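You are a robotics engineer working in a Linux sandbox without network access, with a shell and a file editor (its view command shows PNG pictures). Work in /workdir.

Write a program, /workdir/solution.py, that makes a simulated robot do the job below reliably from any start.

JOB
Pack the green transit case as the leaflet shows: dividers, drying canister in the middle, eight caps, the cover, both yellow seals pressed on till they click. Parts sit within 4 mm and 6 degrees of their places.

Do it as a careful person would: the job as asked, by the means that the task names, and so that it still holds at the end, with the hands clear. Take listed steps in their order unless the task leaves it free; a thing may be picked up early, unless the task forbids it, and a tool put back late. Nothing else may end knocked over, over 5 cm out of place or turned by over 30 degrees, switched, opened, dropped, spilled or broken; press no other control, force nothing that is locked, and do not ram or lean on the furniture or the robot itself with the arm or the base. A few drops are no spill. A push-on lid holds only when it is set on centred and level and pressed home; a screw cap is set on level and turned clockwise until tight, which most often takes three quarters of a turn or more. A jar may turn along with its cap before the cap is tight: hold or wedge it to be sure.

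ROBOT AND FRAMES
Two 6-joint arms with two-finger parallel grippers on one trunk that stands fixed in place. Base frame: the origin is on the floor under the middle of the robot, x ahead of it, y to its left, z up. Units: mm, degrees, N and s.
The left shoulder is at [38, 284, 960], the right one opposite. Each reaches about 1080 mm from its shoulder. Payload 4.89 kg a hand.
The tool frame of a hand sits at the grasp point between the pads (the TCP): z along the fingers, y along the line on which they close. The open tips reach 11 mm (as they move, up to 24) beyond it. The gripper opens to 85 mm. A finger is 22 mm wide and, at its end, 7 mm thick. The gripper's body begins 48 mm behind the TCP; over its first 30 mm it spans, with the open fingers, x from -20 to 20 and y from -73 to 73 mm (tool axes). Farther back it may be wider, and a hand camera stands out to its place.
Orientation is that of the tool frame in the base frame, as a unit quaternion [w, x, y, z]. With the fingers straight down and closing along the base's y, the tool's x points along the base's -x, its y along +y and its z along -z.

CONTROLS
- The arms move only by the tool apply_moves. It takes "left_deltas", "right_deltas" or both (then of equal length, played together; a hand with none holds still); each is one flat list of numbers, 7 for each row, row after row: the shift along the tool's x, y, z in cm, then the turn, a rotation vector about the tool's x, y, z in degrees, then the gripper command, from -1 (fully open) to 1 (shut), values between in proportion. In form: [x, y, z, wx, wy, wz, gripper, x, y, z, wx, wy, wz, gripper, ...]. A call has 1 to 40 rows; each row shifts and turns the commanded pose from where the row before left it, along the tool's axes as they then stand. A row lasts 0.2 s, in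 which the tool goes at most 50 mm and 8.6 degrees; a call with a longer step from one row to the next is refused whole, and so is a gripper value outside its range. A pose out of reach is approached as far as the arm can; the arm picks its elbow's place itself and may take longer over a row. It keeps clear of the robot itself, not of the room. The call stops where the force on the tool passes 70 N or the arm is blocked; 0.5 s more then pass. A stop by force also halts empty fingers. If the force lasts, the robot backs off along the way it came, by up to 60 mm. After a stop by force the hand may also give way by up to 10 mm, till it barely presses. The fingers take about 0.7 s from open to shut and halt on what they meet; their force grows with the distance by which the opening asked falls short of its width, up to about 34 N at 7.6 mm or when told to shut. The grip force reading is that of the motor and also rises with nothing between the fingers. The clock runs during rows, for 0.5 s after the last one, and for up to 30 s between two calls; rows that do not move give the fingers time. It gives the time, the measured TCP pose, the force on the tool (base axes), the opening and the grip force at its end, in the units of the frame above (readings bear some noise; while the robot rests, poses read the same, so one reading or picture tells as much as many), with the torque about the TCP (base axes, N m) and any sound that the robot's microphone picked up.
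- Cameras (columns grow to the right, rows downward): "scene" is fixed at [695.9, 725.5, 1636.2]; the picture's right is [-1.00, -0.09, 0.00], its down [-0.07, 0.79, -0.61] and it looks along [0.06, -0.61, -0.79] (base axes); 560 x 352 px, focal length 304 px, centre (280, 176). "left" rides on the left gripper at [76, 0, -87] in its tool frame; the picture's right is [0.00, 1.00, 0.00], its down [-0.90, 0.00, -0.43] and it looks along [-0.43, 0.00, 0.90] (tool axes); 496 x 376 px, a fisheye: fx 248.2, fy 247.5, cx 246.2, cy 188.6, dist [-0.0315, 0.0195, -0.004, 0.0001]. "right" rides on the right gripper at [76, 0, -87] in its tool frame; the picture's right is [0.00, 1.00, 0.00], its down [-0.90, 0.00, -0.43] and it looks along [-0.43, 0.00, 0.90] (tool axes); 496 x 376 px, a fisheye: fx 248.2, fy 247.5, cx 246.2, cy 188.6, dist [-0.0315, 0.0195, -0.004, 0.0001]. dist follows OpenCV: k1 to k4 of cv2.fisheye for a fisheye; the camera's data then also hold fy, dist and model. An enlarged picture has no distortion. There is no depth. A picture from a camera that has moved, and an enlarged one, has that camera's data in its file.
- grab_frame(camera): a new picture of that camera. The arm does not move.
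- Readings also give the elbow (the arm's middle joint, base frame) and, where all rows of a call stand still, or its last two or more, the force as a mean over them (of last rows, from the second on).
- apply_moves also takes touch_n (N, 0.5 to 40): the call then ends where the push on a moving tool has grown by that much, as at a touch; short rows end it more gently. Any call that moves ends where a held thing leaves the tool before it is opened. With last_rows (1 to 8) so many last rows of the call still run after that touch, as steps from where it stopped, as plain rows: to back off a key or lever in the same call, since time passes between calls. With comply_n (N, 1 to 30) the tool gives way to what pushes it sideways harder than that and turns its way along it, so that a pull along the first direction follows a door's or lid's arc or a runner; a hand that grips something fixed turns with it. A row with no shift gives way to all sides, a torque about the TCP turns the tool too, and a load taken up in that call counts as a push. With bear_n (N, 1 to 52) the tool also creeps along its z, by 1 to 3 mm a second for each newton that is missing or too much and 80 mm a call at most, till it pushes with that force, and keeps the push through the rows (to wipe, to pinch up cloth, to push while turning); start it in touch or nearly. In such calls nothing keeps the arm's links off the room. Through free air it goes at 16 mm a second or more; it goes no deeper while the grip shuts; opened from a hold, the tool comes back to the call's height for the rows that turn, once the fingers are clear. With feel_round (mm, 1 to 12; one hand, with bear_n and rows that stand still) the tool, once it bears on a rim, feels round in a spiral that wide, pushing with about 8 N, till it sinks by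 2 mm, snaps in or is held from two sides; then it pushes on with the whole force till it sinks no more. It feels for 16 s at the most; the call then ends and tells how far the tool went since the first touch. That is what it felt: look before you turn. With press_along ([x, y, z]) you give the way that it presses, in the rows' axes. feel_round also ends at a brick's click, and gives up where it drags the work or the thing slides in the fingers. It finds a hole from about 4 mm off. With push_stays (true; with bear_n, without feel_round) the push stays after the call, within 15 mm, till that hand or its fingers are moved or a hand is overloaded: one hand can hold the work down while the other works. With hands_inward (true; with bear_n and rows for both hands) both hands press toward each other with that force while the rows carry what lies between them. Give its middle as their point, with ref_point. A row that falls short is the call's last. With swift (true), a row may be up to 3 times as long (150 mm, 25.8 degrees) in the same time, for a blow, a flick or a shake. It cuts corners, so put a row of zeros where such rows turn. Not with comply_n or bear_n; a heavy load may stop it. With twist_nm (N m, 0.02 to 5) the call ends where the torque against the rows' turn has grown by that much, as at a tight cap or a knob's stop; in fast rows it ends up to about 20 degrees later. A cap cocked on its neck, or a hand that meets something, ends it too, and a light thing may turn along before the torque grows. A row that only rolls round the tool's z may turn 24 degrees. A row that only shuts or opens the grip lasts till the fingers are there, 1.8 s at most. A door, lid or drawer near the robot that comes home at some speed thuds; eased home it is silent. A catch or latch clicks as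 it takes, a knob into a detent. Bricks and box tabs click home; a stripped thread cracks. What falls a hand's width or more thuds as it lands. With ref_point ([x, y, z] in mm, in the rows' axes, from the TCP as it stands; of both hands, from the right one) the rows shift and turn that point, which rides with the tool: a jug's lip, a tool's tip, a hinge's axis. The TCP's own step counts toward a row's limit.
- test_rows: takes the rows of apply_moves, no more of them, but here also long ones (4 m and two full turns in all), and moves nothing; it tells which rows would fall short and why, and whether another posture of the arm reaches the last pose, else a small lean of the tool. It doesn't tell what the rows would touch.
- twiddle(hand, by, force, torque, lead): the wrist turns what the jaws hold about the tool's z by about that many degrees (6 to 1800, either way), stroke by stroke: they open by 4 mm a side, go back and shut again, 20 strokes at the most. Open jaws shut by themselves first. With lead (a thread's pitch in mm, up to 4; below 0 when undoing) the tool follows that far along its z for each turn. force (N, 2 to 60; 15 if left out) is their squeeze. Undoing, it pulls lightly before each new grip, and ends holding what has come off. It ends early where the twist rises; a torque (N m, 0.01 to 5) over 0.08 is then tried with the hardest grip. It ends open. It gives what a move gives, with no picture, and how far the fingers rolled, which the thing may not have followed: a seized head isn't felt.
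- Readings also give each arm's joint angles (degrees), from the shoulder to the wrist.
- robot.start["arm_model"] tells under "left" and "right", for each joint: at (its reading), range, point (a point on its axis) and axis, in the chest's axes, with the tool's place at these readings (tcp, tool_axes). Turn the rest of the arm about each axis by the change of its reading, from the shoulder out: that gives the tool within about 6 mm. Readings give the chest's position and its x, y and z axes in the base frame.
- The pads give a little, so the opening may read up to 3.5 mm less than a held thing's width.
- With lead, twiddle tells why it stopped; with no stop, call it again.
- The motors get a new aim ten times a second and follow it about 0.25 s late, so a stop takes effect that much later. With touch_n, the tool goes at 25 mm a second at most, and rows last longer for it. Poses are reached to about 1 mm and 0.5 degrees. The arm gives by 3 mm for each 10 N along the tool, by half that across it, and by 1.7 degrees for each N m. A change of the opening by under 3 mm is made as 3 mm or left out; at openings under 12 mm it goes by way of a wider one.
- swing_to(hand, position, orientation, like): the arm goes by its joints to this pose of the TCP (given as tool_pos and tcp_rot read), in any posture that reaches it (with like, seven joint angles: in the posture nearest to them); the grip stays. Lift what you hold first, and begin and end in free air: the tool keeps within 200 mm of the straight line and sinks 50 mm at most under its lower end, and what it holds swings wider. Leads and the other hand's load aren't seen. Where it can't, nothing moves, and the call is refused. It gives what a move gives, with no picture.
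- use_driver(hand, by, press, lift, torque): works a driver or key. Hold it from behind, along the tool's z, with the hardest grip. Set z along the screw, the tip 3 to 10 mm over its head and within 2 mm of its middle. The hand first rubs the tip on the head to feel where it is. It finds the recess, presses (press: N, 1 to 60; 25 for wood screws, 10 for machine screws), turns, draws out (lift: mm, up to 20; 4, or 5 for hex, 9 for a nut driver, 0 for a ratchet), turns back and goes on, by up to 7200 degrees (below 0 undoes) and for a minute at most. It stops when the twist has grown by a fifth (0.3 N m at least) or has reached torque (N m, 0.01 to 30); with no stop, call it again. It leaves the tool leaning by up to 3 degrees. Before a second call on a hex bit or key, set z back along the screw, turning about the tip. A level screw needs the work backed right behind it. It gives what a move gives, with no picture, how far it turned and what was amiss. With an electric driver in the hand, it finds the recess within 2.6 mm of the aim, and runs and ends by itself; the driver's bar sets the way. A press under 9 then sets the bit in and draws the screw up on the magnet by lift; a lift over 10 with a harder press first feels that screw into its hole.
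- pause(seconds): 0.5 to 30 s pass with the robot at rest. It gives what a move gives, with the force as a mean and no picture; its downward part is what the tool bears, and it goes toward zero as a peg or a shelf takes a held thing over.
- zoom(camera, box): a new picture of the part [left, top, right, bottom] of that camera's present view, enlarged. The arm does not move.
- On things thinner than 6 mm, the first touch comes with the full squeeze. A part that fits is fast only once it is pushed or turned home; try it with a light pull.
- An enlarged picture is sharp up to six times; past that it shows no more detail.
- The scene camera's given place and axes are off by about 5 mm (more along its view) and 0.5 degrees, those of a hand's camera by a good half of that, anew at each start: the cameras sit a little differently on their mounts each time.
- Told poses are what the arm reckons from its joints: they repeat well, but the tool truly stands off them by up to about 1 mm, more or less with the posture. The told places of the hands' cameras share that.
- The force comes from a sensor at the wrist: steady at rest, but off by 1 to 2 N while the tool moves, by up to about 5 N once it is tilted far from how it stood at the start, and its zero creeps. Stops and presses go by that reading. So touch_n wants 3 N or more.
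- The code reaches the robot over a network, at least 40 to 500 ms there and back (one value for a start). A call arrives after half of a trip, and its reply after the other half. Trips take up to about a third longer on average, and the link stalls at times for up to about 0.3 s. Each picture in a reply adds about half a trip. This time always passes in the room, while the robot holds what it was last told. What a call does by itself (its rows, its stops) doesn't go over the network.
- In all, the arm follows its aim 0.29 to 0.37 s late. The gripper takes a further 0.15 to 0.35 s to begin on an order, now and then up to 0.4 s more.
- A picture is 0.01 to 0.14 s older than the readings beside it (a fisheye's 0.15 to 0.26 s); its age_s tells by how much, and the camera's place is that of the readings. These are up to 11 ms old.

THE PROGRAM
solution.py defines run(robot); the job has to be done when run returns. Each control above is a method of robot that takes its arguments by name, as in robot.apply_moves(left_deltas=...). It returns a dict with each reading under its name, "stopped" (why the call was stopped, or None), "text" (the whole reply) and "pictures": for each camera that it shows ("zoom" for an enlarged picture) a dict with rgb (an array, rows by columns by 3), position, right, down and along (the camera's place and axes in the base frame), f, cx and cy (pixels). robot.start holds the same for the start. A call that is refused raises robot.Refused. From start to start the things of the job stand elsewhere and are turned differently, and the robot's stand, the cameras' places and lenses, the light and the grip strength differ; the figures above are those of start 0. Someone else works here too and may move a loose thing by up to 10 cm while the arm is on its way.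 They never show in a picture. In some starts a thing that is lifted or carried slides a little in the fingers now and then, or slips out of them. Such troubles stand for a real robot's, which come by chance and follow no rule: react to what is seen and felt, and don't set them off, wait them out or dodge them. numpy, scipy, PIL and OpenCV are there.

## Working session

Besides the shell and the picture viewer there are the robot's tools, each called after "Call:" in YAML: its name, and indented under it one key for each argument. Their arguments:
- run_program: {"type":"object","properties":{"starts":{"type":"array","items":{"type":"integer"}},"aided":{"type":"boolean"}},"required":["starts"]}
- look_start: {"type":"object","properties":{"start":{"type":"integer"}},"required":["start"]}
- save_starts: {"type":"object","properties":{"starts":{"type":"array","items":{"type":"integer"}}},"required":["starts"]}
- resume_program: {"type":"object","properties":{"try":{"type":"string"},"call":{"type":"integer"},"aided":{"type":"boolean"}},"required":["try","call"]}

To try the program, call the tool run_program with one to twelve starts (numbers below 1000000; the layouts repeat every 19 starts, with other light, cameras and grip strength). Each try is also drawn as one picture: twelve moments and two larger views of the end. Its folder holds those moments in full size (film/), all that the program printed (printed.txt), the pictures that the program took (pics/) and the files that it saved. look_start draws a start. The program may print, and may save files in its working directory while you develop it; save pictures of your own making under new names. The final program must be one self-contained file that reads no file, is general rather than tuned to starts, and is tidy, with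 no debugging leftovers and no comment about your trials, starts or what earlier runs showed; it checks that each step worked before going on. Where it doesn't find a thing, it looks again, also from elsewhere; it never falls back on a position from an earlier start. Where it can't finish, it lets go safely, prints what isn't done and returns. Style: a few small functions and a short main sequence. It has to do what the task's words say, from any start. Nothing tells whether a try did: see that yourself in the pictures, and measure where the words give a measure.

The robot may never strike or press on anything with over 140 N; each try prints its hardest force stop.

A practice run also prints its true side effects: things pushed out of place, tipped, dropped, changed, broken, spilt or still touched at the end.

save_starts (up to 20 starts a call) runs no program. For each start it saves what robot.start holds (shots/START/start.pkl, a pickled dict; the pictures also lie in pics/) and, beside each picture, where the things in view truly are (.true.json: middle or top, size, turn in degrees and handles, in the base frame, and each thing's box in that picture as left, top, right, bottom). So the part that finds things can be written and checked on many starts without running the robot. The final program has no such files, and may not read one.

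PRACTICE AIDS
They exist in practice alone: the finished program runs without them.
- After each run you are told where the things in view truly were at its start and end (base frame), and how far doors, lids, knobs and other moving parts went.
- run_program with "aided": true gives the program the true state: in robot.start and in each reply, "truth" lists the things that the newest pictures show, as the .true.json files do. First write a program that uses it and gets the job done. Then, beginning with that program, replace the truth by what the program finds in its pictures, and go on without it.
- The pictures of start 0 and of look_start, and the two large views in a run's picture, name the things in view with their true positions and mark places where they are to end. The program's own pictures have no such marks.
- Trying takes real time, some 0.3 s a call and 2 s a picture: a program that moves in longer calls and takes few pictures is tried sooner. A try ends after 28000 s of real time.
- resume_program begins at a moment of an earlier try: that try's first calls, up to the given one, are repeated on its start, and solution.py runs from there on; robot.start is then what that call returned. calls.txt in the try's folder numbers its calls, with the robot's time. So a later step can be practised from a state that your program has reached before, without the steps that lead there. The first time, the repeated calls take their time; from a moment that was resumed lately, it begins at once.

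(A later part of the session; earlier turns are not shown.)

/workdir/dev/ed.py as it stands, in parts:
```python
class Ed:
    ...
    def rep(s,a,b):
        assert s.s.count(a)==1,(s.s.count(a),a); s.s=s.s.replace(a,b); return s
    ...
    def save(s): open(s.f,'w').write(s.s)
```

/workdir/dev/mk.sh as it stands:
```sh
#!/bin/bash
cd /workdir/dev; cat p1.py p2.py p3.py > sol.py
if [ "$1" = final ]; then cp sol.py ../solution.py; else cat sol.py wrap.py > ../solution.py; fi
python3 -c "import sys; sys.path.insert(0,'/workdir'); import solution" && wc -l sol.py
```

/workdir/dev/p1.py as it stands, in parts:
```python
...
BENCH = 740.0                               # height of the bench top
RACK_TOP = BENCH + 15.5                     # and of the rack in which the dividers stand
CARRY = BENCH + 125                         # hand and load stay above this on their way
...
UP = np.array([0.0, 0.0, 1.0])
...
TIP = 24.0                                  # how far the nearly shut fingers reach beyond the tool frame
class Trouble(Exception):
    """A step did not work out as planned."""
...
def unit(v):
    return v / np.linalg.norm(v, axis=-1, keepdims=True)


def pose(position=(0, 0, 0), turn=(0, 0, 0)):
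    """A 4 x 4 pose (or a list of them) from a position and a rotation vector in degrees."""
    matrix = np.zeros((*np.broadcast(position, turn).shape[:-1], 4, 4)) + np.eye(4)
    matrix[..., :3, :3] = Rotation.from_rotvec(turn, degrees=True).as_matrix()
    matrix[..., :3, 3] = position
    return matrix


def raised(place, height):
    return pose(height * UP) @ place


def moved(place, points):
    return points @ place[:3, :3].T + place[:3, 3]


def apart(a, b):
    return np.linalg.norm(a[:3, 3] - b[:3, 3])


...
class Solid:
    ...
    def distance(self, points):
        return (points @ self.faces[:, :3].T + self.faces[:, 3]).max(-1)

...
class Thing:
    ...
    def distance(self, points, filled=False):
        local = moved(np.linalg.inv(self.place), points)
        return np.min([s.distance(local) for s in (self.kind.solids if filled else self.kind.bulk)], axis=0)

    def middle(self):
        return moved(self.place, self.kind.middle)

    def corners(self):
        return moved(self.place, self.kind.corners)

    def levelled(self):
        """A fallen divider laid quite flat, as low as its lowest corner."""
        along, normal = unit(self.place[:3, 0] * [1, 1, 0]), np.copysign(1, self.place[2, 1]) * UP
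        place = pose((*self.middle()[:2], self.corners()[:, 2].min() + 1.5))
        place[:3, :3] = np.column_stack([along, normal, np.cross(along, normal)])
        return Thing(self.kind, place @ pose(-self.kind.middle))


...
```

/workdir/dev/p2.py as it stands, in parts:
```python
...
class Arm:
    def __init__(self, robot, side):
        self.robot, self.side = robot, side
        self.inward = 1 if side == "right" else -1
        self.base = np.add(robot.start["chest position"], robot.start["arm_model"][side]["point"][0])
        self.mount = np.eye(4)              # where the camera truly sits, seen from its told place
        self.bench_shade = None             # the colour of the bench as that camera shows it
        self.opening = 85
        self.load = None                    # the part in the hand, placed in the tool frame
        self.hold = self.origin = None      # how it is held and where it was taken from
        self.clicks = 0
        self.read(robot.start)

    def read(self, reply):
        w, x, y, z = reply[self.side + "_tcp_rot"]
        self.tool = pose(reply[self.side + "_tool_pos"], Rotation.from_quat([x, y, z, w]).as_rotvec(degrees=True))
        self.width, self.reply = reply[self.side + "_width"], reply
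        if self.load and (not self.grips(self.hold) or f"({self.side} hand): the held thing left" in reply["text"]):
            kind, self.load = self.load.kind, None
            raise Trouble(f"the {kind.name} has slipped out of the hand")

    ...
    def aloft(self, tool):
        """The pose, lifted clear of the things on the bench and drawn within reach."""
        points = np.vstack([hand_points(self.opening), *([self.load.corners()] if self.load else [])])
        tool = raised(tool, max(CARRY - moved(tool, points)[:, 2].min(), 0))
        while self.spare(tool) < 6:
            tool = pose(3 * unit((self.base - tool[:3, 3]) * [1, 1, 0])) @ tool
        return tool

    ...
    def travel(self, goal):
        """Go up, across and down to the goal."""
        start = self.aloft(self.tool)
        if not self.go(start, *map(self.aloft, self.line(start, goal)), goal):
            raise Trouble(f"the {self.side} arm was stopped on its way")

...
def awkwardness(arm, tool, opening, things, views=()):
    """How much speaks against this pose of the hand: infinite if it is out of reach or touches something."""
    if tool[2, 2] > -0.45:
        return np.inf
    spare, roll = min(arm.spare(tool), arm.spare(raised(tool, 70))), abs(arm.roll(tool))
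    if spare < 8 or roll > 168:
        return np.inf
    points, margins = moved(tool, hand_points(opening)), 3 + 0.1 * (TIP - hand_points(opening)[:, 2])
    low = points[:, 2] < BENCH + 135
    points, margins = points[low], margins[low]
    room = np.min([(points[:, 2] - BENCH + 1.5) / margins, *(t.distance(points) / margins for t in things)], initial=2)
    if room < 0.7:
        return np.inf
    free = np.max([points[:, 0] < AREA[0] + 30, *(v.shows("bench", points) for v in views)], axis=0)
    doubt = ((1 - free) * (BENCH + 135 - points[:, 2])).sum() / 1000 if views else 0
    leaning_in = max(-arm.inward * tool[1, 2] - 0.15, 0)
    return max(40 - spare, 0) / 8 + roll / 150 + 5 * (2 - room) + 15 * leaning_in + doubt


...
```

```bash
cd /workdir/dev && cat p3.py
```

```text
# ---------------------------------------------------------------- the job

class Packer:
    def __init__(self, robot):
        self.arms = [Arm(robot, "right"), Arm(robot, "left")]
        self.case = self.rack = None
        self.loose, self.packed = [], []    # the things on the bench; the steps of the leaflet that are done
        self.views, self.first_views = [], []
        self.lost = None                    # where the part that was last reached for had been

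    def contents(self):
        return [Thing(kind, self.case.place @ seat) for kind, seat in self.packed if self.case.kind is CASE or kind is SEAL]

    def things(self):
        return [self.case, self.rack, *self.contents(), *self.loose]

    def other(self, arm):
        return self.arms[arm is self.arms[0]]

    def holder(self):
        return next((arm for arm in self.arms if arm.load), None)

    def missing(self, kind):
        at_hand = [t.kind for t in self.loose] + [arm.load.kind for arm in self.arms if arm.load]
        return [k for k, _ in LEAFLET[len(self.packed):]].count(kind) - at_hand.count(kind)

    def clear_hands(self):
        """Park both arms; one that the other is in the way of goes second."""
        for arm in self.arms * 2:
            with suppress(Trouble):
                arm.park()

    # ------------------------------------------------------------ finding the things

    def survey(self, shift):
        """Picture the whole bench."""
        self.views = []
        self.clear_hands()
        for arm in self.arms:
            for y in (50, 260, 470):
                view = arm.look(np.array([790 + shift, -arm.inward * y, BENCH]), 460)
                self.views.append(view.without(arm.load.kind.solids, arm.held().place) if arm.load else view)
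            arm.park()

    def find_case(self):
        covered = self.case and (self.case.kind is CLOSED or self.holder() and self.holder().load.kind is COVER)
        kind, last = (self.case.kind, [self.case.place]) if self.case else (CASE, [])
        cases = best_fits(kind, last + standing(kind, self.views, [] if covered else find(COVER, self.views, []), 4), self.views)
        if not cases:
            raise Trouble("the case is not to be seen")
        if last and cases[0].place[:3, 0] @ last[0][:3, 0] < 0:
            cases[0].place = cases[0].place @ pose(turn=180 * UP)
        self.case = cases[0]

    def calibrate(self):
        """Work out how each camera sits on its hand, from pictures of the case taken all round."""
        for arm in self.arms:
            views = arm.look_round(self.case.middle()) + [v for v in self.views if v.arm is arm]
            for _ in range(2):
                self.case.place, quality = fit(CASE, self.case.place, views, [3, 3, 0, 0, 0, 3], calibrate=arm)
            if quality < 0.45:
                self.case = None
                raise Trouble("the case does not look the same from all sides")

    def find_parts(self):
        """Find the parts as they were set out."""
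        places = standing(RACK, self.views, [self.case], 2)
        racks = best_fits(FULL_RACK, [p @ pose(turn=a * UP) for p in places for a in ANY_TURN], self.views)
        if not racks:
            raise Trouble("the rack with the dividers is not to be seen")
        self.rack, self.first_views = Thing(RACK, racks[0].place), self.views
        self.loose = [Thing(kind, self.rack.place @ slot) for kind, slot in SLOTS]
        for kind in (COVER, CANISTER, CAP, SEAL):
            self.loose += find(kind, self.views, self.things(), self.missing(kind))

    def search(self, kind):
        """Find a part that has been moved or has fallen, looking closely at the likeliest places."""
        def distinct(views):
            return [v.without(RACK.bulk, self.rack.place, 1) for v in views] if kind.colour == RACK.colour else views

        known, views = self.things(), distinct(self.views)
        places = fallen(kind, views, self.first_views, known, 5) + standing(kind, views, known[:1] + known[2:], 5)
        guesses = sightings(kind, places, self.views, known)[:2]
        if self.lost and self.lost.kind is kind:
            guesses.insert(sum(quality > 0.55 for _, quality in guesses), (self.lost.place, None))
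        for guess, _ in guesses:
            views = self.arms[int(guess[1, 3] > 0)].look_round(moved(guess, kind.middle), low=kind is SEAL)
            places, scores = climb(kind, np.array([guess] * 4), distinct(views), (14, 10, 10, 7, 7, 5, 5, 3, 3, 2))
            places = [guess, *places, *(resting(kind, places[scores.argmax()]) if kind.round else [])]
            for place, quality in sightings(kind, places, views, known)[:1]:
                if quality > (0.45 if kind.round else 0.6):
                    self.loose.append(Thing(kind, right_way_up(kind, place, views)))
                    return

    def take_stock(self, attempt):
        self.survey(40 * np.sin(2 * attempt))
        self.find_case()
        if not self.rack:
            self.calibrate()
            self.find_parts()
        for kind in dict.fromkeys(kind for kind, _ in LEAFLET):
            for _ in range(self.missing(kind)):
                self.search(kind)

    # ------------------------------------------------------------ picking up

    def stopovers(self, kind):
        """Places for a round part on a free spot near both arms: standing, and lying in three directions."""
        spots = box(range(600, 860, 15), range(-360, 361, 15), (BENCH,))
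        lying = pose(kind.corners[:, 0].max() * UP, (0, -90, 0)) @ pose(-kind.middle)
        for rest in [pose(), *(pose(turn=a * UP) @ lying for a in (0, 75, -75))] if kind.round else []:
            patches = spots[:, None] + moved(rest, kind.halo[0][:60]) * [1.3, 1.3, 0]
            free = np.max([v.shows("bench", patches) for v in self.views], axis=0).min(1) > 0.5
            room = np.min([t.distance(patches + 10 * UP, filled=True).min(1) for t in self.things()], axis=0)
            merit = np.where(free & (room > 5), 5 * np.minimum(room, 60) - np.hypot(spots[:, 0] - 700, spots[:, 1]), -np.inf)
            if merit.max() > -np.inf:
                yield pose(spots[merit.argmax()]) @ rest

    def route(self, thing, seat):
        """The plan for the first leg of the easiest way to the seat, and whether that leg gets there."""
        places, others = [thing.place, seat], [t for t in self.things() if t is not thing]

        @lru_cache
        def leg(start, end):
            return plan(self.arms, Thing(thing.kind, places[start]), Thing(thing.kind, places[end]), others, self.views)

        def cost(stops):
            return max(map(lambda a, b: leg(a, b).cost, (0, *stops), (*stops, 1))) + 5 * len(stops)

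        best = ()
        if cost(best) > 12:
            places += self.stopovers(thing.kind)
        for count in (1, 2):
            if cost(best) > 12 * count:
                best = min([best, *permutations(range(2, len(places)), count)], key=cost)
        return leg(0, (*best, 1)[0]), not best

    def grasp(self, arm, thing, hold):
        """Go down to the part, correcting its place from the hand's camera, and shut the fingers on it."""
        kind, arm.opening = thing.kind, hold.width + GAP
        tool = thing.place @ hold.tool
        arm.travel(arm.aloft(tool @ pose(UP * min((CARRY + TIP - tool[2, 3]) / tool[2, 2], -60))))
        for back in (28, 0, None):
            thing.place, quality = fit(kind, thing.place, [arm.look()], [3, 3, 0, 0, 0, 2],
                                       pivot=pose(thing.middle()), others=self.things())
            if quality < 0.2:
                raise Trouble(f"the {kind.name} is not where it was")
            if back is not None:
                arm.go(thing.place @ hold.tool @ pose(-back * UP), touch_n=6)
                if apart(arm.tool, thing.place @ hold.tool) > back + 4:
                    raise Trouble(f"the hand touched something on its way down to the {kind.name}")
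        if hold.shut:
            arm.go(*(arm.tool @ pose(depth * UP) for depth in range(1, 10)), touch_n=3)
        arm.grip(hold.shut)
        if not arm.grips(hold) or not -4.5 < arm.width - hold.width < 3:
            arm.grip(hold.width + GAP)
            raise Trouble(f"the fingers did not close on the {kind.name}")
        arm.load, arm.hold, arm.origin = Thing(kind, np.linalg.inv(arm.tool) @ thing.place), hold, thing.place

    def edge_plan(self, thing):
        """The plan for taking a fallen divider by its edges and holding it out to the other hand."""
        thing = thing.levelled() if abs(thing.place[2, 1]) > 0.99 else thing
        plans = [plan([arm], thing, Thing(thing.kind, arm.offering()), self.things(), self.views, by_the_edges())
                 for arm in self.arms]
        return min(plans, key=lambda p: p.cost)

    def make_room(self, thing):
        """Push a fallen divider along or across, to where it lies flat and the fingers get at its edges."""
        flat, things, shoves = thing.levelled(), self.things(), []
        face = moved(raised(flat.place, 4), box(range(-66, 67, 6), (0,), range(1, 46, 4)))
        for (axis, half), sign in product(((0, 65.5), (2, 23)), (1, -1)):
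            along, edge = sign * flat.place[:3, axis], thing.middle() - sign * half * thing.place[:3, axis]
            edge[2] = 1.2 + TIP + (RACK_TOP if edge[2] > BENCH + 8 else BENCH)
            for shift in np.outer((20, 35, 50), along):
                if min(t.distance(face + shift).min() for t in things) < -1.5:
                    break
                outlook = min(self.edge_plan(Thing(thing.kind, pose(shift) @ flat.place)).cost, 100)
                for arm, side, turn in product(self.arms, (0, 8, -8), (0, 180)):
                    heading = np.degrees(np.arctan2(along[1], along[0])) + turn
                    start = pose(edge, heading * UP) @ pose(turn=(0, 180, 0)) @ pose((0, side, 0))
                    ends = pose(-19.5 * along) @ start, pose(shift - 11 * along) @ start
                    cost = sum(awkwardness(arm, raised(tool, 4), 0, things) for tool in ends)
                    shoves.append((outlook + cost + abs(side) / 2, arm, ends))
        cost, arm, ends = min(shoves, key=lambda s: s[0], default=[np.inf] * 3)
        if cost < np.inf:
            self.other(arm).park()
            arm.shove(*ends)

    def hand_over(self, giver, seat):
        """Pass a divider that is held by its edges to the other hand, which takes it by its faces."""
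        kind, taker = giver.load.kind, self.other(giver)
        _, place = easiest(giver, Thing(kind, giver.offering()), giver.hold, [])
        giver.travel(place @ np.linalg.inv(giver.load.place))
        way = plan([taker], giver.held(), Thing(kind, self.case.place @ seat), self.things(), ())
        try:
            if not way.arm:
                raise Trouble(f"the other hand cannot take the {kind.name}")
            self.grasp(taker, Thing(kind, way.source), way.hold)
        except Trouble:
            taker.travel(taker.tool @ pose(-60 * UP))
            taker.park()
            giver.set_down(giver.origin)
            raise
        taker.origin, giver.load = giver.origin, None
        giver.grip(giver.hold.width + GAP)
        giver.travel(giver.tool @ pose(-60 * UP))
        giver.park()

    def fetch(self, kind, seat):
        """Pick up a part of this kind so that it can go into the seat, by way of a stopover if need be."""
        for _ in range(4):
            choice = [t for t in self.loose if t.kind is kind]
            if not choice:
                raise Trouble(f"no {kind.name} is to be seen")
            for thing in sorted(choice, key=lambda t: (t.place[2, 2] < 0.9, apart(t.place, self.case.place))):
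                way, last = self.route(thing, self.case.place @ seat)
                if way.arm:
                    break
            self.loose.remove(thing)
            self.lost = thing
            if not way.arm and kind in (BROWN, WHITE):
                way = self.edge_plan(thing)
                if not way.arm:
                    self.make_room(thing)
            if not way.arm:
                raise Trouble(f"no hand can take the {kind.name} to its place")
            self.other(way.arm).park()
            self.grasp(way.arm, Thing(kind, way.source), way.hold)
            if last:
                return
            way.arm.set_down(way.goal)
            self.loose.append(Thing(kind, way.goal))
        raise Trouble(f"the {kind.name} cannot be brought into a fitting grip")

    def set_aside(self, arm):
        """Stand a round part on a free spot, so that it can be looked at and gripped anew."""
        kind = arm.load.kind
        for stop in self.stopovers(kind):
            cost, place = easiest(arm, Thing(kind, stop), arm.hold, self.things())
            if cost < np.inf:
                self.lost = Thing(kind, place)
                self.other(arm).park()
                arm.set_down(place)
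                return

    # ------------------------------------------------------------ putting in

    def watch(self, arm, place):
        """Bring the other hand's camera to where it sees the held part and the case from the side."""
        helper, kind = self.other(arm), arm.load.kind
        point, body = place[:3, 3] + kind.mouth * UP, KDTree(arm.body())
        open_side, enough = (place[:3, 0], 1) if kind is SEAL else (place[:3, 1], 0.6)

        def merit(tool):
            way, sight = helper.line(helper.tool, tool)[::-3], moved(tool, EYE) - point
            room = min(body.query(moved(step, hand_points(85)[::4]))[0].min() for step in way)
            return (min(room, 90) + 3 * min(room, 50) + 70 * min(abs(unit(sight) @ open_side), enough)
                    - np.linalg.norm(sight) / 2)

        helper.opening = 85
        tools = [helper.viewing(point, distance, roll, 55, swing)
                 for distance, roll, swing in product((310, 400), (-110, 110), (0, -20, 20, -40, 40))]
        for tool in sorted(tools, key=merit, reverse=True)[:12:2]:
            with suppress(Trouble):
                helper.travel(tool)
                if not arm.hindered(raised(place, -10) @ np.linalg.inv(arm.load.place)):
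                    break
            helper.park()
        arm.read(helper.reply)

    def measure(self, arm):
        """Update the places of the case and of the part in the hand, from both hands' cameras."""
        kind, own, side = arm.load.kind, arm.look(), self.other(arm).look().without(fingers(arm.width), arm.tool, 1)

        def fit_case(views, slack=(2, 2, 0, 0, 0, 1.5)):
            return fit(self.case.kind, self.case.place, views, slack, others=[arm.held(), *self.contents()])

        def fit_load(views, slack=(3, 0.4, 3, 0.5, 4, 0.5), slide=np.eye(4)):
            pads = arm.tool @ pose(14 * UP)
            return fit(kind, pads @ slide @ np.linalg.inv(pads) @ arm.held().place, views, slack, pivot=pads)

        anchor = fit_load if kind is COVER else fit_case
        side.told = anchor([own])[0] @ np.linalg.inv(anchor([side], (2, 2, 2, 0.3, 0.5, 0.5))[0]) @ side.told
        place, quality = fit_load([own, side])
        if quality < 0.45:
            slides = [pose(z * UP, (0, turn, 0)) for z in (0, 7) for turn in (0, -10, 10, -20, 20)]
            place, quality = max((fit_load([own, side], slide=slide) for slide in slides), key=lambda f: f[1])
        arm.load.place = np.linalg.inv(arm.tool) @ place
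        place, case_quality = fit_case([own, side])
        if case_quality < 0.35:
            raise Trouble("the case is not where it was")
        self.case.place = place
        if quality < 0.2:
            raise Trouble(f"the {kind.name} has shifted in the hand")

    def press(self, arm, thing):
        """Press the part home with the shut fingertips, a seal till it clicks. Tells whether it is home."""
        top, corner = moved(thing.place, 2 * thing.kind.middle), np.clip(-80 * arm.tool[2, 0], -11, 11)
        goals = [pose(top - moved(arm.tool, np.array([f * corner, 0, TIP]))) @ arm.tool for f in (1, 0.6, 0.2)]
        goal = max(goals, key=lambda g: min(self.case.distance(moved(g, hand_points(0))).min(), 6))
        arm.grip(0)
        gap = arm.lower(goal, thing.kind.mouth)
        for force in (28, 36, 44) if thing.kind is SEAL else (12,):
            if not arm.clicks and gap > -3:
                gap = arm.push(goal, force)
        arm.go(arm.aloft(arm.tool))
        return arm.clicks if thing.kind is SEAL else abs(gap) < 3

    def put(self, arm, kind, seat):
        """Put the part in the hand into its seat."""
        _, place = easiest(arm, Thing(kind, self.case.place @ seat), arm.hold, self.things())
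        turned, arm.clicks = np.linalg.inv(self.case.place) @ place, 0

        def goal(x=0, y=0):
            return self.case.place @ turned @ pose((x, y, 0)) @ np.linalg.inv(arm.load.place)

        arm.travel(arm.aloft(goal()))
        self.watch(arm, place)
        self.measure(arm)
        for shift in ((0, 0), (0.8, 0), (-0.8, 0), (0, 1.3), (0, -1.3), (1.7, 0), (-1.7, 0)):
            arm.go(raised(goal(), kind.mouth + 10))
            self.measure(arm)
            gap = arm.lower(goal(*shift), kind.mouth)
            if gap > 9 and kind.round:
                gap = arm.push(goal(), 12, feel_round=4)
            elif 3 < gap < kind.mouth - 13:
                gap = arm.push(goal(), 10)
            if gap < 9 and apart(arm.tool, raised(goal(), gap)) < 6:
                break
        else:
            self.set_aside(arm)
            raise Trouble(f"the {kind.name} does not go into its place")
        arm.release()
        self.lost = Thing(kind, self.case.place @ seat)
        if (kind is SEAL or gap > 3) and not self.press(arm, self.lost):
            raise Trouble(f"the {kind.name} is not home")

    def pack(self, kind, seat):
        """Do one step of the leaflet, taking stock anew after any trouble."""
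        for attempt in range(8):
            try:
                if attempt or not self.rack:
                    self.take_stock(attempt)
                if not self.holder():
                    self.fetch(kind, seat)
                if self.holder().hold.shut:
                    self.hand_over(self.holder(), seat)
                self.put(self.holder(), kind, seat)
            except Trouble as trouble:
                print(f"Trying again: {trouble}.")
            else:
                self.packed.append((kind, seat))
                self.lost = None
                self.case.kind = CLOSED if kind in (COVER, SEAL) else CASE
                return True

    def leave(self):
        """Put back what is still in a hand and take the hands away."""
        self.clear_hands()
        if arm := self.holder():
            with suppress(Trouble):
                arm.set_down(arm.origin)
            self.clear_hands()


def run(robot):
    packer = Packer(robot)
    for kind, seat in LEAFLET:
        if not packer.pack(kind, seat):
            break
    packer.leave()
    left = [kind.name for kind, _ in LEAFLET[len(packer.packed):]]
    print("Not packed: " + ", ".join(left) if left else "The case is packed and sealed.")
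```

```bash
cd /workdir/dev && mkdir -p old/v15 && cp p1.py p2.py p3.py old/v15/ && python3 - <<'EOF'
from ed import Ed
Ed('p1.py').rep('''    def levelled(self):
        """A fallen divider laid quite flat, as low as its lowest corner."""
        along, normal = unit(self.place[:3, 0] * [1, 1, 0]), np.copysign(1, self.place[2, 1]) * UP
        place = pose((*self.middle()[:2], self.corners()[:, 2].min() + 1.5))
        place[:3, :3] = np.column_stack([along, normal, np.cross(along, normal)])
        return Thing(self.kind, place @ pose(-self.kind.middle))
''','''    def levelled(self, slope=1):
        """A fallen divider laid level, as low as its lowest corner; it keeps a lengthwise slope above that one."""
        along = unit(self.place[:3, 0] * [1, 1, abs(self.place[2, 0]) > slope])
        across, place = unit(np.cross(along, self.place[2, 1] * UP)), pose(self.middle())
        place[:3, :3] = np.column_stack([along, np.cross(across, along), across])
        place = place @ pose(-self.kind.middle)
        return Thing(self.kind, raised(place, self.corners()[:, 2].min() - moved(place, self.kind.corners)[:, 2].min()))
''').save()
Ed('p2.py').rep('''        self.clicks = 0
        self.read(robot.start)''','''        self.misses = []                    # poses at which a grasp came to nothing
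        self.clicks = 0
        self.read(robot.start)''').rep('''    return max(40 - spare, 0) / 8 + roll / 150 + 5 * (2 - room) + 15 * leaning_in + doubt
''','''    missed = sum(apart(tool, miss) < 8 and abs(tool[:3, :3].T @ miss[:3, :3]).trace() > 2.9 for miss in arm.misses)
    return max(40 - spare, 0) / 8 + roll / 150 + 5 * (2 - room) + 15 * leaning_in + doubt + 10 * missed
''').save()
Ed('p3.py').rep('''        arm.travel(arm.aloft(tool @ pose(UP * min((CARRY + TIP - tool[2, 3]) / tool[2, 2], -60))))
''','''        arm.misses.append(tool)
        arm.travel(arm.aloft(tool @ pose(UP * min((CARRY + TIP - tool[2, 3]) / tool[2, 2], -60))))
''').rep('''            raise Trouble(f"the fingers did not close on the {kind.name}")
''','''            raise Trouble(f"the fingers did not close on the {kind.name}")
        arm.misses.pop()
''').rep('''        thing = thing.levelled() if abs(thing.place[2, 1]) > 0.99 else thing
''','''        thing = thing.levelled(0.12) if abs(thing.place[2, 2]) < 0.14 else thing
''').rep('''            edge[2] = 1.2 + TIP + (RACK_TOP if edge[2] > BENCH + 8 else BENCH)
            for shift in np.outer((20, 35, 50), along):
                if min(t.distance(face + shift).min() for t in things) < -1.5:
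                    break
''','''            edge[2] = 1.5 + TIP + (RACK_TOP if edge[2] > BENCH + 8 else BENCH)
            for shift in np.outer((20, 35, 50), along):
                tips = flat.middle()[2] > BENCH + 12 and self.rack.distance(flat.middle() + shift - 9 * UP) > -6
                if tips or min(t.distance(face + shift).min() for t in things) < -1.5:
                    break
''').save()
EOF
cat t37.py; cat wrap.py; cat summ.sh
```

```text
exec(open('/workdir/dev/t27.py').read().split("if __name__=='__main__':\n    D,P=restore")[0])
def shove(s,t,e): print('   shove',s.side,show(t),e[:3,3]-t[:3,3]); global SH; SH=(e[:3,3]-t[:3,3])*(1-8.5/apart(t,e))
Arm.shove=shove; Arm.park=lambda s:None
for arg in sys.argv[1:]:
    run,call=arg.split(','); D,P=restore(run,int(call)); th=P.loose.pop(); print(arg,th.kind.name,show(th.place)); t=time.time()
    P.loose=[x for x in P.loose if x.kind is not th.kind]
    w=P.edge_plan(th)
    if not w.arm:
        SH=np.zeros(3); P.make_room(th); w=P.edge_plan(Thing(th.kind,pose(SH)@th.levelled().place))
    print('   ',w.cost,w.arm and (w.arm.side,show(w.source@w.hold.tool)),'%.0fs'%(time.time()-t))


# ======================= DEV ONLY
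import warnings; warnings.simplefilter('ignore')
import pickle, time, traceback, sys, functools
np.set_printoptions(precision=1, suppress=True, linewidth=200)
LOG = []; STATE = dict(n=0, t=0, truth=[], pics=0)
def log(*a): LOG.append('%d t%.0f ' % (STATE['n'], STATE['t']) + ' '.join(str(x) for x in a))
def show(T): return np.r_[T[:3, 3], Rotation.from_matrix(T[:3, :3]).as_euler('xyz', degrees=True)]
NAME = {CASE: 'transit case', CLOSED: 'transit case', COVER: 'transit case cover', BROWN: 'brown divider', WHITE: 'white divider', CAP: 'white-banded cap', CANISTER: 'drying canister', SEAL: 'yellow seal'}
def vs_truth(kind, place):
    c = moved(place, kind.middle); L = [t for t in STATE['truth'] if t['name'] == NAME.get(kind)]
    if not L: return ''
    t = min(L, key=lambda t: np.linalg.norm(np.array(t['centre']) - c))
    d = c - t['centre']
    if kind in (CASE, CLOSED): d[2] = 0
    return 'err %s yaw %s tilt %s' % (d, t['yaw'], t['tilt'])
class Spy:
    def __init__(s, r): s.r = r; s.start = r.start; s.Refused = r.Refused; STATE['truth'] = r.start.get('truth', [])
    def __getattr__(s, name):
        def f(**k):
            r = getattr(s.r, name)(**k); STATE['n'] += 1; STATE['t'] = r.get('t', STATE['t'])
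            if r.get('truth'): STATE['truth'] = r['truth']
            if name == 'test_rows' and 'short' in r['text']: log('TEST', r['text'][:100])
            if name == 'apply_moves':
                side = 'left' if 'left_deltas' in k else 'right'
                o = {a: b for a, b in k.items() if 'deltas' not in a and a != 'press_along'}
                extra = [w for w in r['text'].replace('\n', '. ').split('. ') if any(x in w for x in ('sound', 'click', 'thud', 'short', 'reach', 'heard', 'slid', 'felt', 'left the'))]
                if o or r['stopped'] or extra:
                    log('   ', side[0], o, np.array(r[side + '_tool_pos']), 'F', np.array(r[side + '_contact_force']), 'M', r[side + '_torque'], 'w', r[side + '_width'], (r['stopped'] or '')[:70], extra or '')
            return r
        return f
VIEWS = []; FITS = []
_vi = View.__init__
def vi(self, picture, arm, *a, **k):
    _vi(self, picture, arm, *a, **k); self.id = len(VIEWS)
    VIEWS.append(dict(n=STATE['n'], pic=picture, side=arm.side, tool=arm.tool, width=arm.width, truth=STATE['truth']))
View.__init__ = vi
_fit = fit
def fit(kind, place, views, slack, *a, **k):
    T, q = _fit(kind, place, views, slack, *a, **k)
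    FITS.append(dict(n=STATE['n'], kind=[n for n, v in globals().items() if v is kind][0], start=place, end=T, q=q, slack=slack, a=a, pivot=k.get('pivot'),
                     views=[(v.id, v.told, v.arm.mount) for v in views], hiders=[([n for n, v in globals().items() if v is t.kind][0], t.place) for t in k.get('others', ()) if t.kind in NAME or t.kind is RACK]))
    if len(views) < 5 or k.get('calibrate'):
        log('  fit#%d' % (len(FITS) - 1), kind.name, [v.id for v in views], 'q%.2f' % q, 'd', show(np.linalg.inv(place) @ T), 'yaw%.1f' % show(T)[5], vs_truth(kind, T))
    return T, q
_plan = plan
def plan(arms, thing, target, *a, **k):
    r = _plan(arms, thing, target, *a, **k)
    if r.arm: log('PLAN', thing.kind.name, show(thing.place), r.arm.side, 'tilt', round(np.degrees(np.arctan2(r.hold.tool[0, 2], -r.hold.tool[2, 2]))), 'w', r.hold.width, 'roll', round(r.arm.roll(r.source @ r.hold.tool)), round(r.arm.roll(r.goal @ r.hold.tool)), 'to', r.goal[:3, 3], 'cost %.1f' % r.cost)
    else: log('NOPLAN', thing.kind.name, show(thing.place), show(target.place))
    return r
for _n in ('lower', 'push'):
    def _w(self, *a, _f=getattr(Arm, _n), _n=_n, **k):
        g = _f(self, *a, **k); log('  ' + _n.upper(), 'gap %.1f' % g); return g
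    setattr(Arm, _n, _w)
_search = Packer.search
def search(self, kind):
    log('SEARCH', kind.name, 'truth', [(t['centre'], t['yaw'], t['tilt']) for t in STATE['truth'] if t['name'] == NAME[kind]])
    n = len(self.loose); _search(self, kind)
    log('SEARCH', 'found ' + str(show(self.loose[-1].place)) + vs_truth(kind, self.loose[-1].place) if len(self.loose) > n else 'failed')
Packer.search = search
_ti = Trouble.__init__
def ti(self, *a): _ti(self, *a); log('TROUBLE', *a)
Trouble.__init__ = ti
_ts = Packer.take_stock
def ts(self, *a, **k):
    try: return _ts(self, *a, **k)
    finally:
        for t in self.loose: log(' stock', t.kind.name, show(t.place), vs_truth(t.kind, t.place))
Packer.take_stock = ts
_grip = Arm.grip
def grip(self, o):
    _grip(self, o); log('  grip', o, 'w', self.width, 'F', np.array(self.reply[self.side + '_contact_force']))
Arm.grip = grip
_run = run
def run(robot):
    t0 = time.process_time()
    try: _run(Spy(robot))
    except Exception: log(traceback.format_exc()); print(traceback.format_exc()[-300:])
    finally:
        log('cpu', round(time.process_time() - t0))
        open('log.txt', 'w').write('\n'.join(LOG) + '\n'); pickle.dump(dict(views=VIEWS, fits=FITS), open('data.pkl', 'wb'))
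#!/bin/bash
# usage: summ.sh 018
for d in /workdir/runs/$1_*; do echo "$(basename $d): snaps $(grep -c snap $d/log.txt) feel $(grep -c feel_round $d/log.txt) $(tail -1 $d/log.txt) $(grep TROUBLE $d/log.txt | sed 's/TROUBLE//' | cut -c1-70 | head -6 | tr '\n' ';')"; done
```

```bash
cd /workdir/dev && export OMP_NUM_THREADS=1 && ./mk.sh && grep -n "TROUBLE\|SEARCH found" ../runs/022_start11/log.txt | head -30
```

```text
1127 sol.py
17:43 t146 TROUBLE forced drop
24:67 t232 SEARCH found [700.2  73.5 756.9  88.8  -0.5  90.3]err [ 0.2 -0.4  0.4] yaw -90.0 tilt 90
76:91 t295 TROUBLE no hand can take the brown divider to its place
83:115 t381 SEARCH found [699.6  90.4 757.3 -89.    0.2 -90. ]err [-0.4 -0.6  0.7] yaw -90.0 tilt 90
116:120 t400 TROUBLE no hand can take the brown divider to its place
123:144 t486 SEARCH found [700.5 139.7 756.1  93.1  11.7  90. ]err [ 0.4  0.5 -0.1] yaw -90.0 tilt 90
138:153 t509 TROUBLE the fingers did not close on the brown divider
145:177 t603 SEARCH found [699.6 139.9 756.3 -92.9 -12.3 -90. ]err [-0.4  0.7  0.1] yaw -90.0 tilt 90
160:186 t625 TROUBLE the fingers did not close on the brown divider
167:210 t717 SEARCH found [699.8 139.6 756.6  93.1  12.5  89.8]err [-0.3  0.2  0.4] yaw -90.0 tilt 90
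182:219 t740 TROUBLE the fingers did not close on the brown divider
189:243 t832 SEARCH found [699.8 139.6 756.7 -93.3 -12.  -89.9]err [-0.2  0.4  0.4] yaw -90.0 tilt 90
204:252 t853 TROUBLE the fingers did not close on the brown divider
211:276 t942 SEARCH found [699.3 140.  757.3  93.4  12.5  89.6]err [0.3 0.5 1. ] yaw -90.0 tilt 90
226:285 t964 TROUBLE the fingers did not close on the brown divider
233:309 t1050 SEARCH found [699.6 139.5 756.6  93.1  12.   89.8]err [0.5 0.1 0.4] yaw -90.0 tilt 90
248:318 t1072 TROUBLE the fingers did not close on the brown divider
```

```bash
cd /workdir/dev && export OMP_NUM_THREADS=1 && timeout 550 python3 t37.py 022_start11,67 022_start11,115 022_start11,144 2>&1 | tail -20
```

```text
022_start11,67 brown divider [700.2  73.5 756.9  88.8  -0.5  90.3]
   shove left [ 680.7   73.4  781.  -180.     0.  -179.7] [28.5   0.15  0.  ]
    10.364953083116529 ('left', array([743.49,  16.72, 778.33, 180.  ,   0.  , -89.7 ])) 1s
022_start11,115 brown divider [699.6  90.4 757.3 -89.    0.2 -90. ]
   shove left [ 680.1   90.4  781.  -180.     0.  -180. ] [28.5  0.   0. ]
    7.760179435978626 ('left', array([742.6 , 147.4 , 779.07, 180.  ,   0.  , -90.  ])) 1s
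022_start11,144 brown divider [700.5 139.7 756.1  93.1  11.7  90. ]
    4.460593163185188 ('left', array([723.47, 199.72, 763.78, 180.  , -11.7 , -90.  ])) 0s
```

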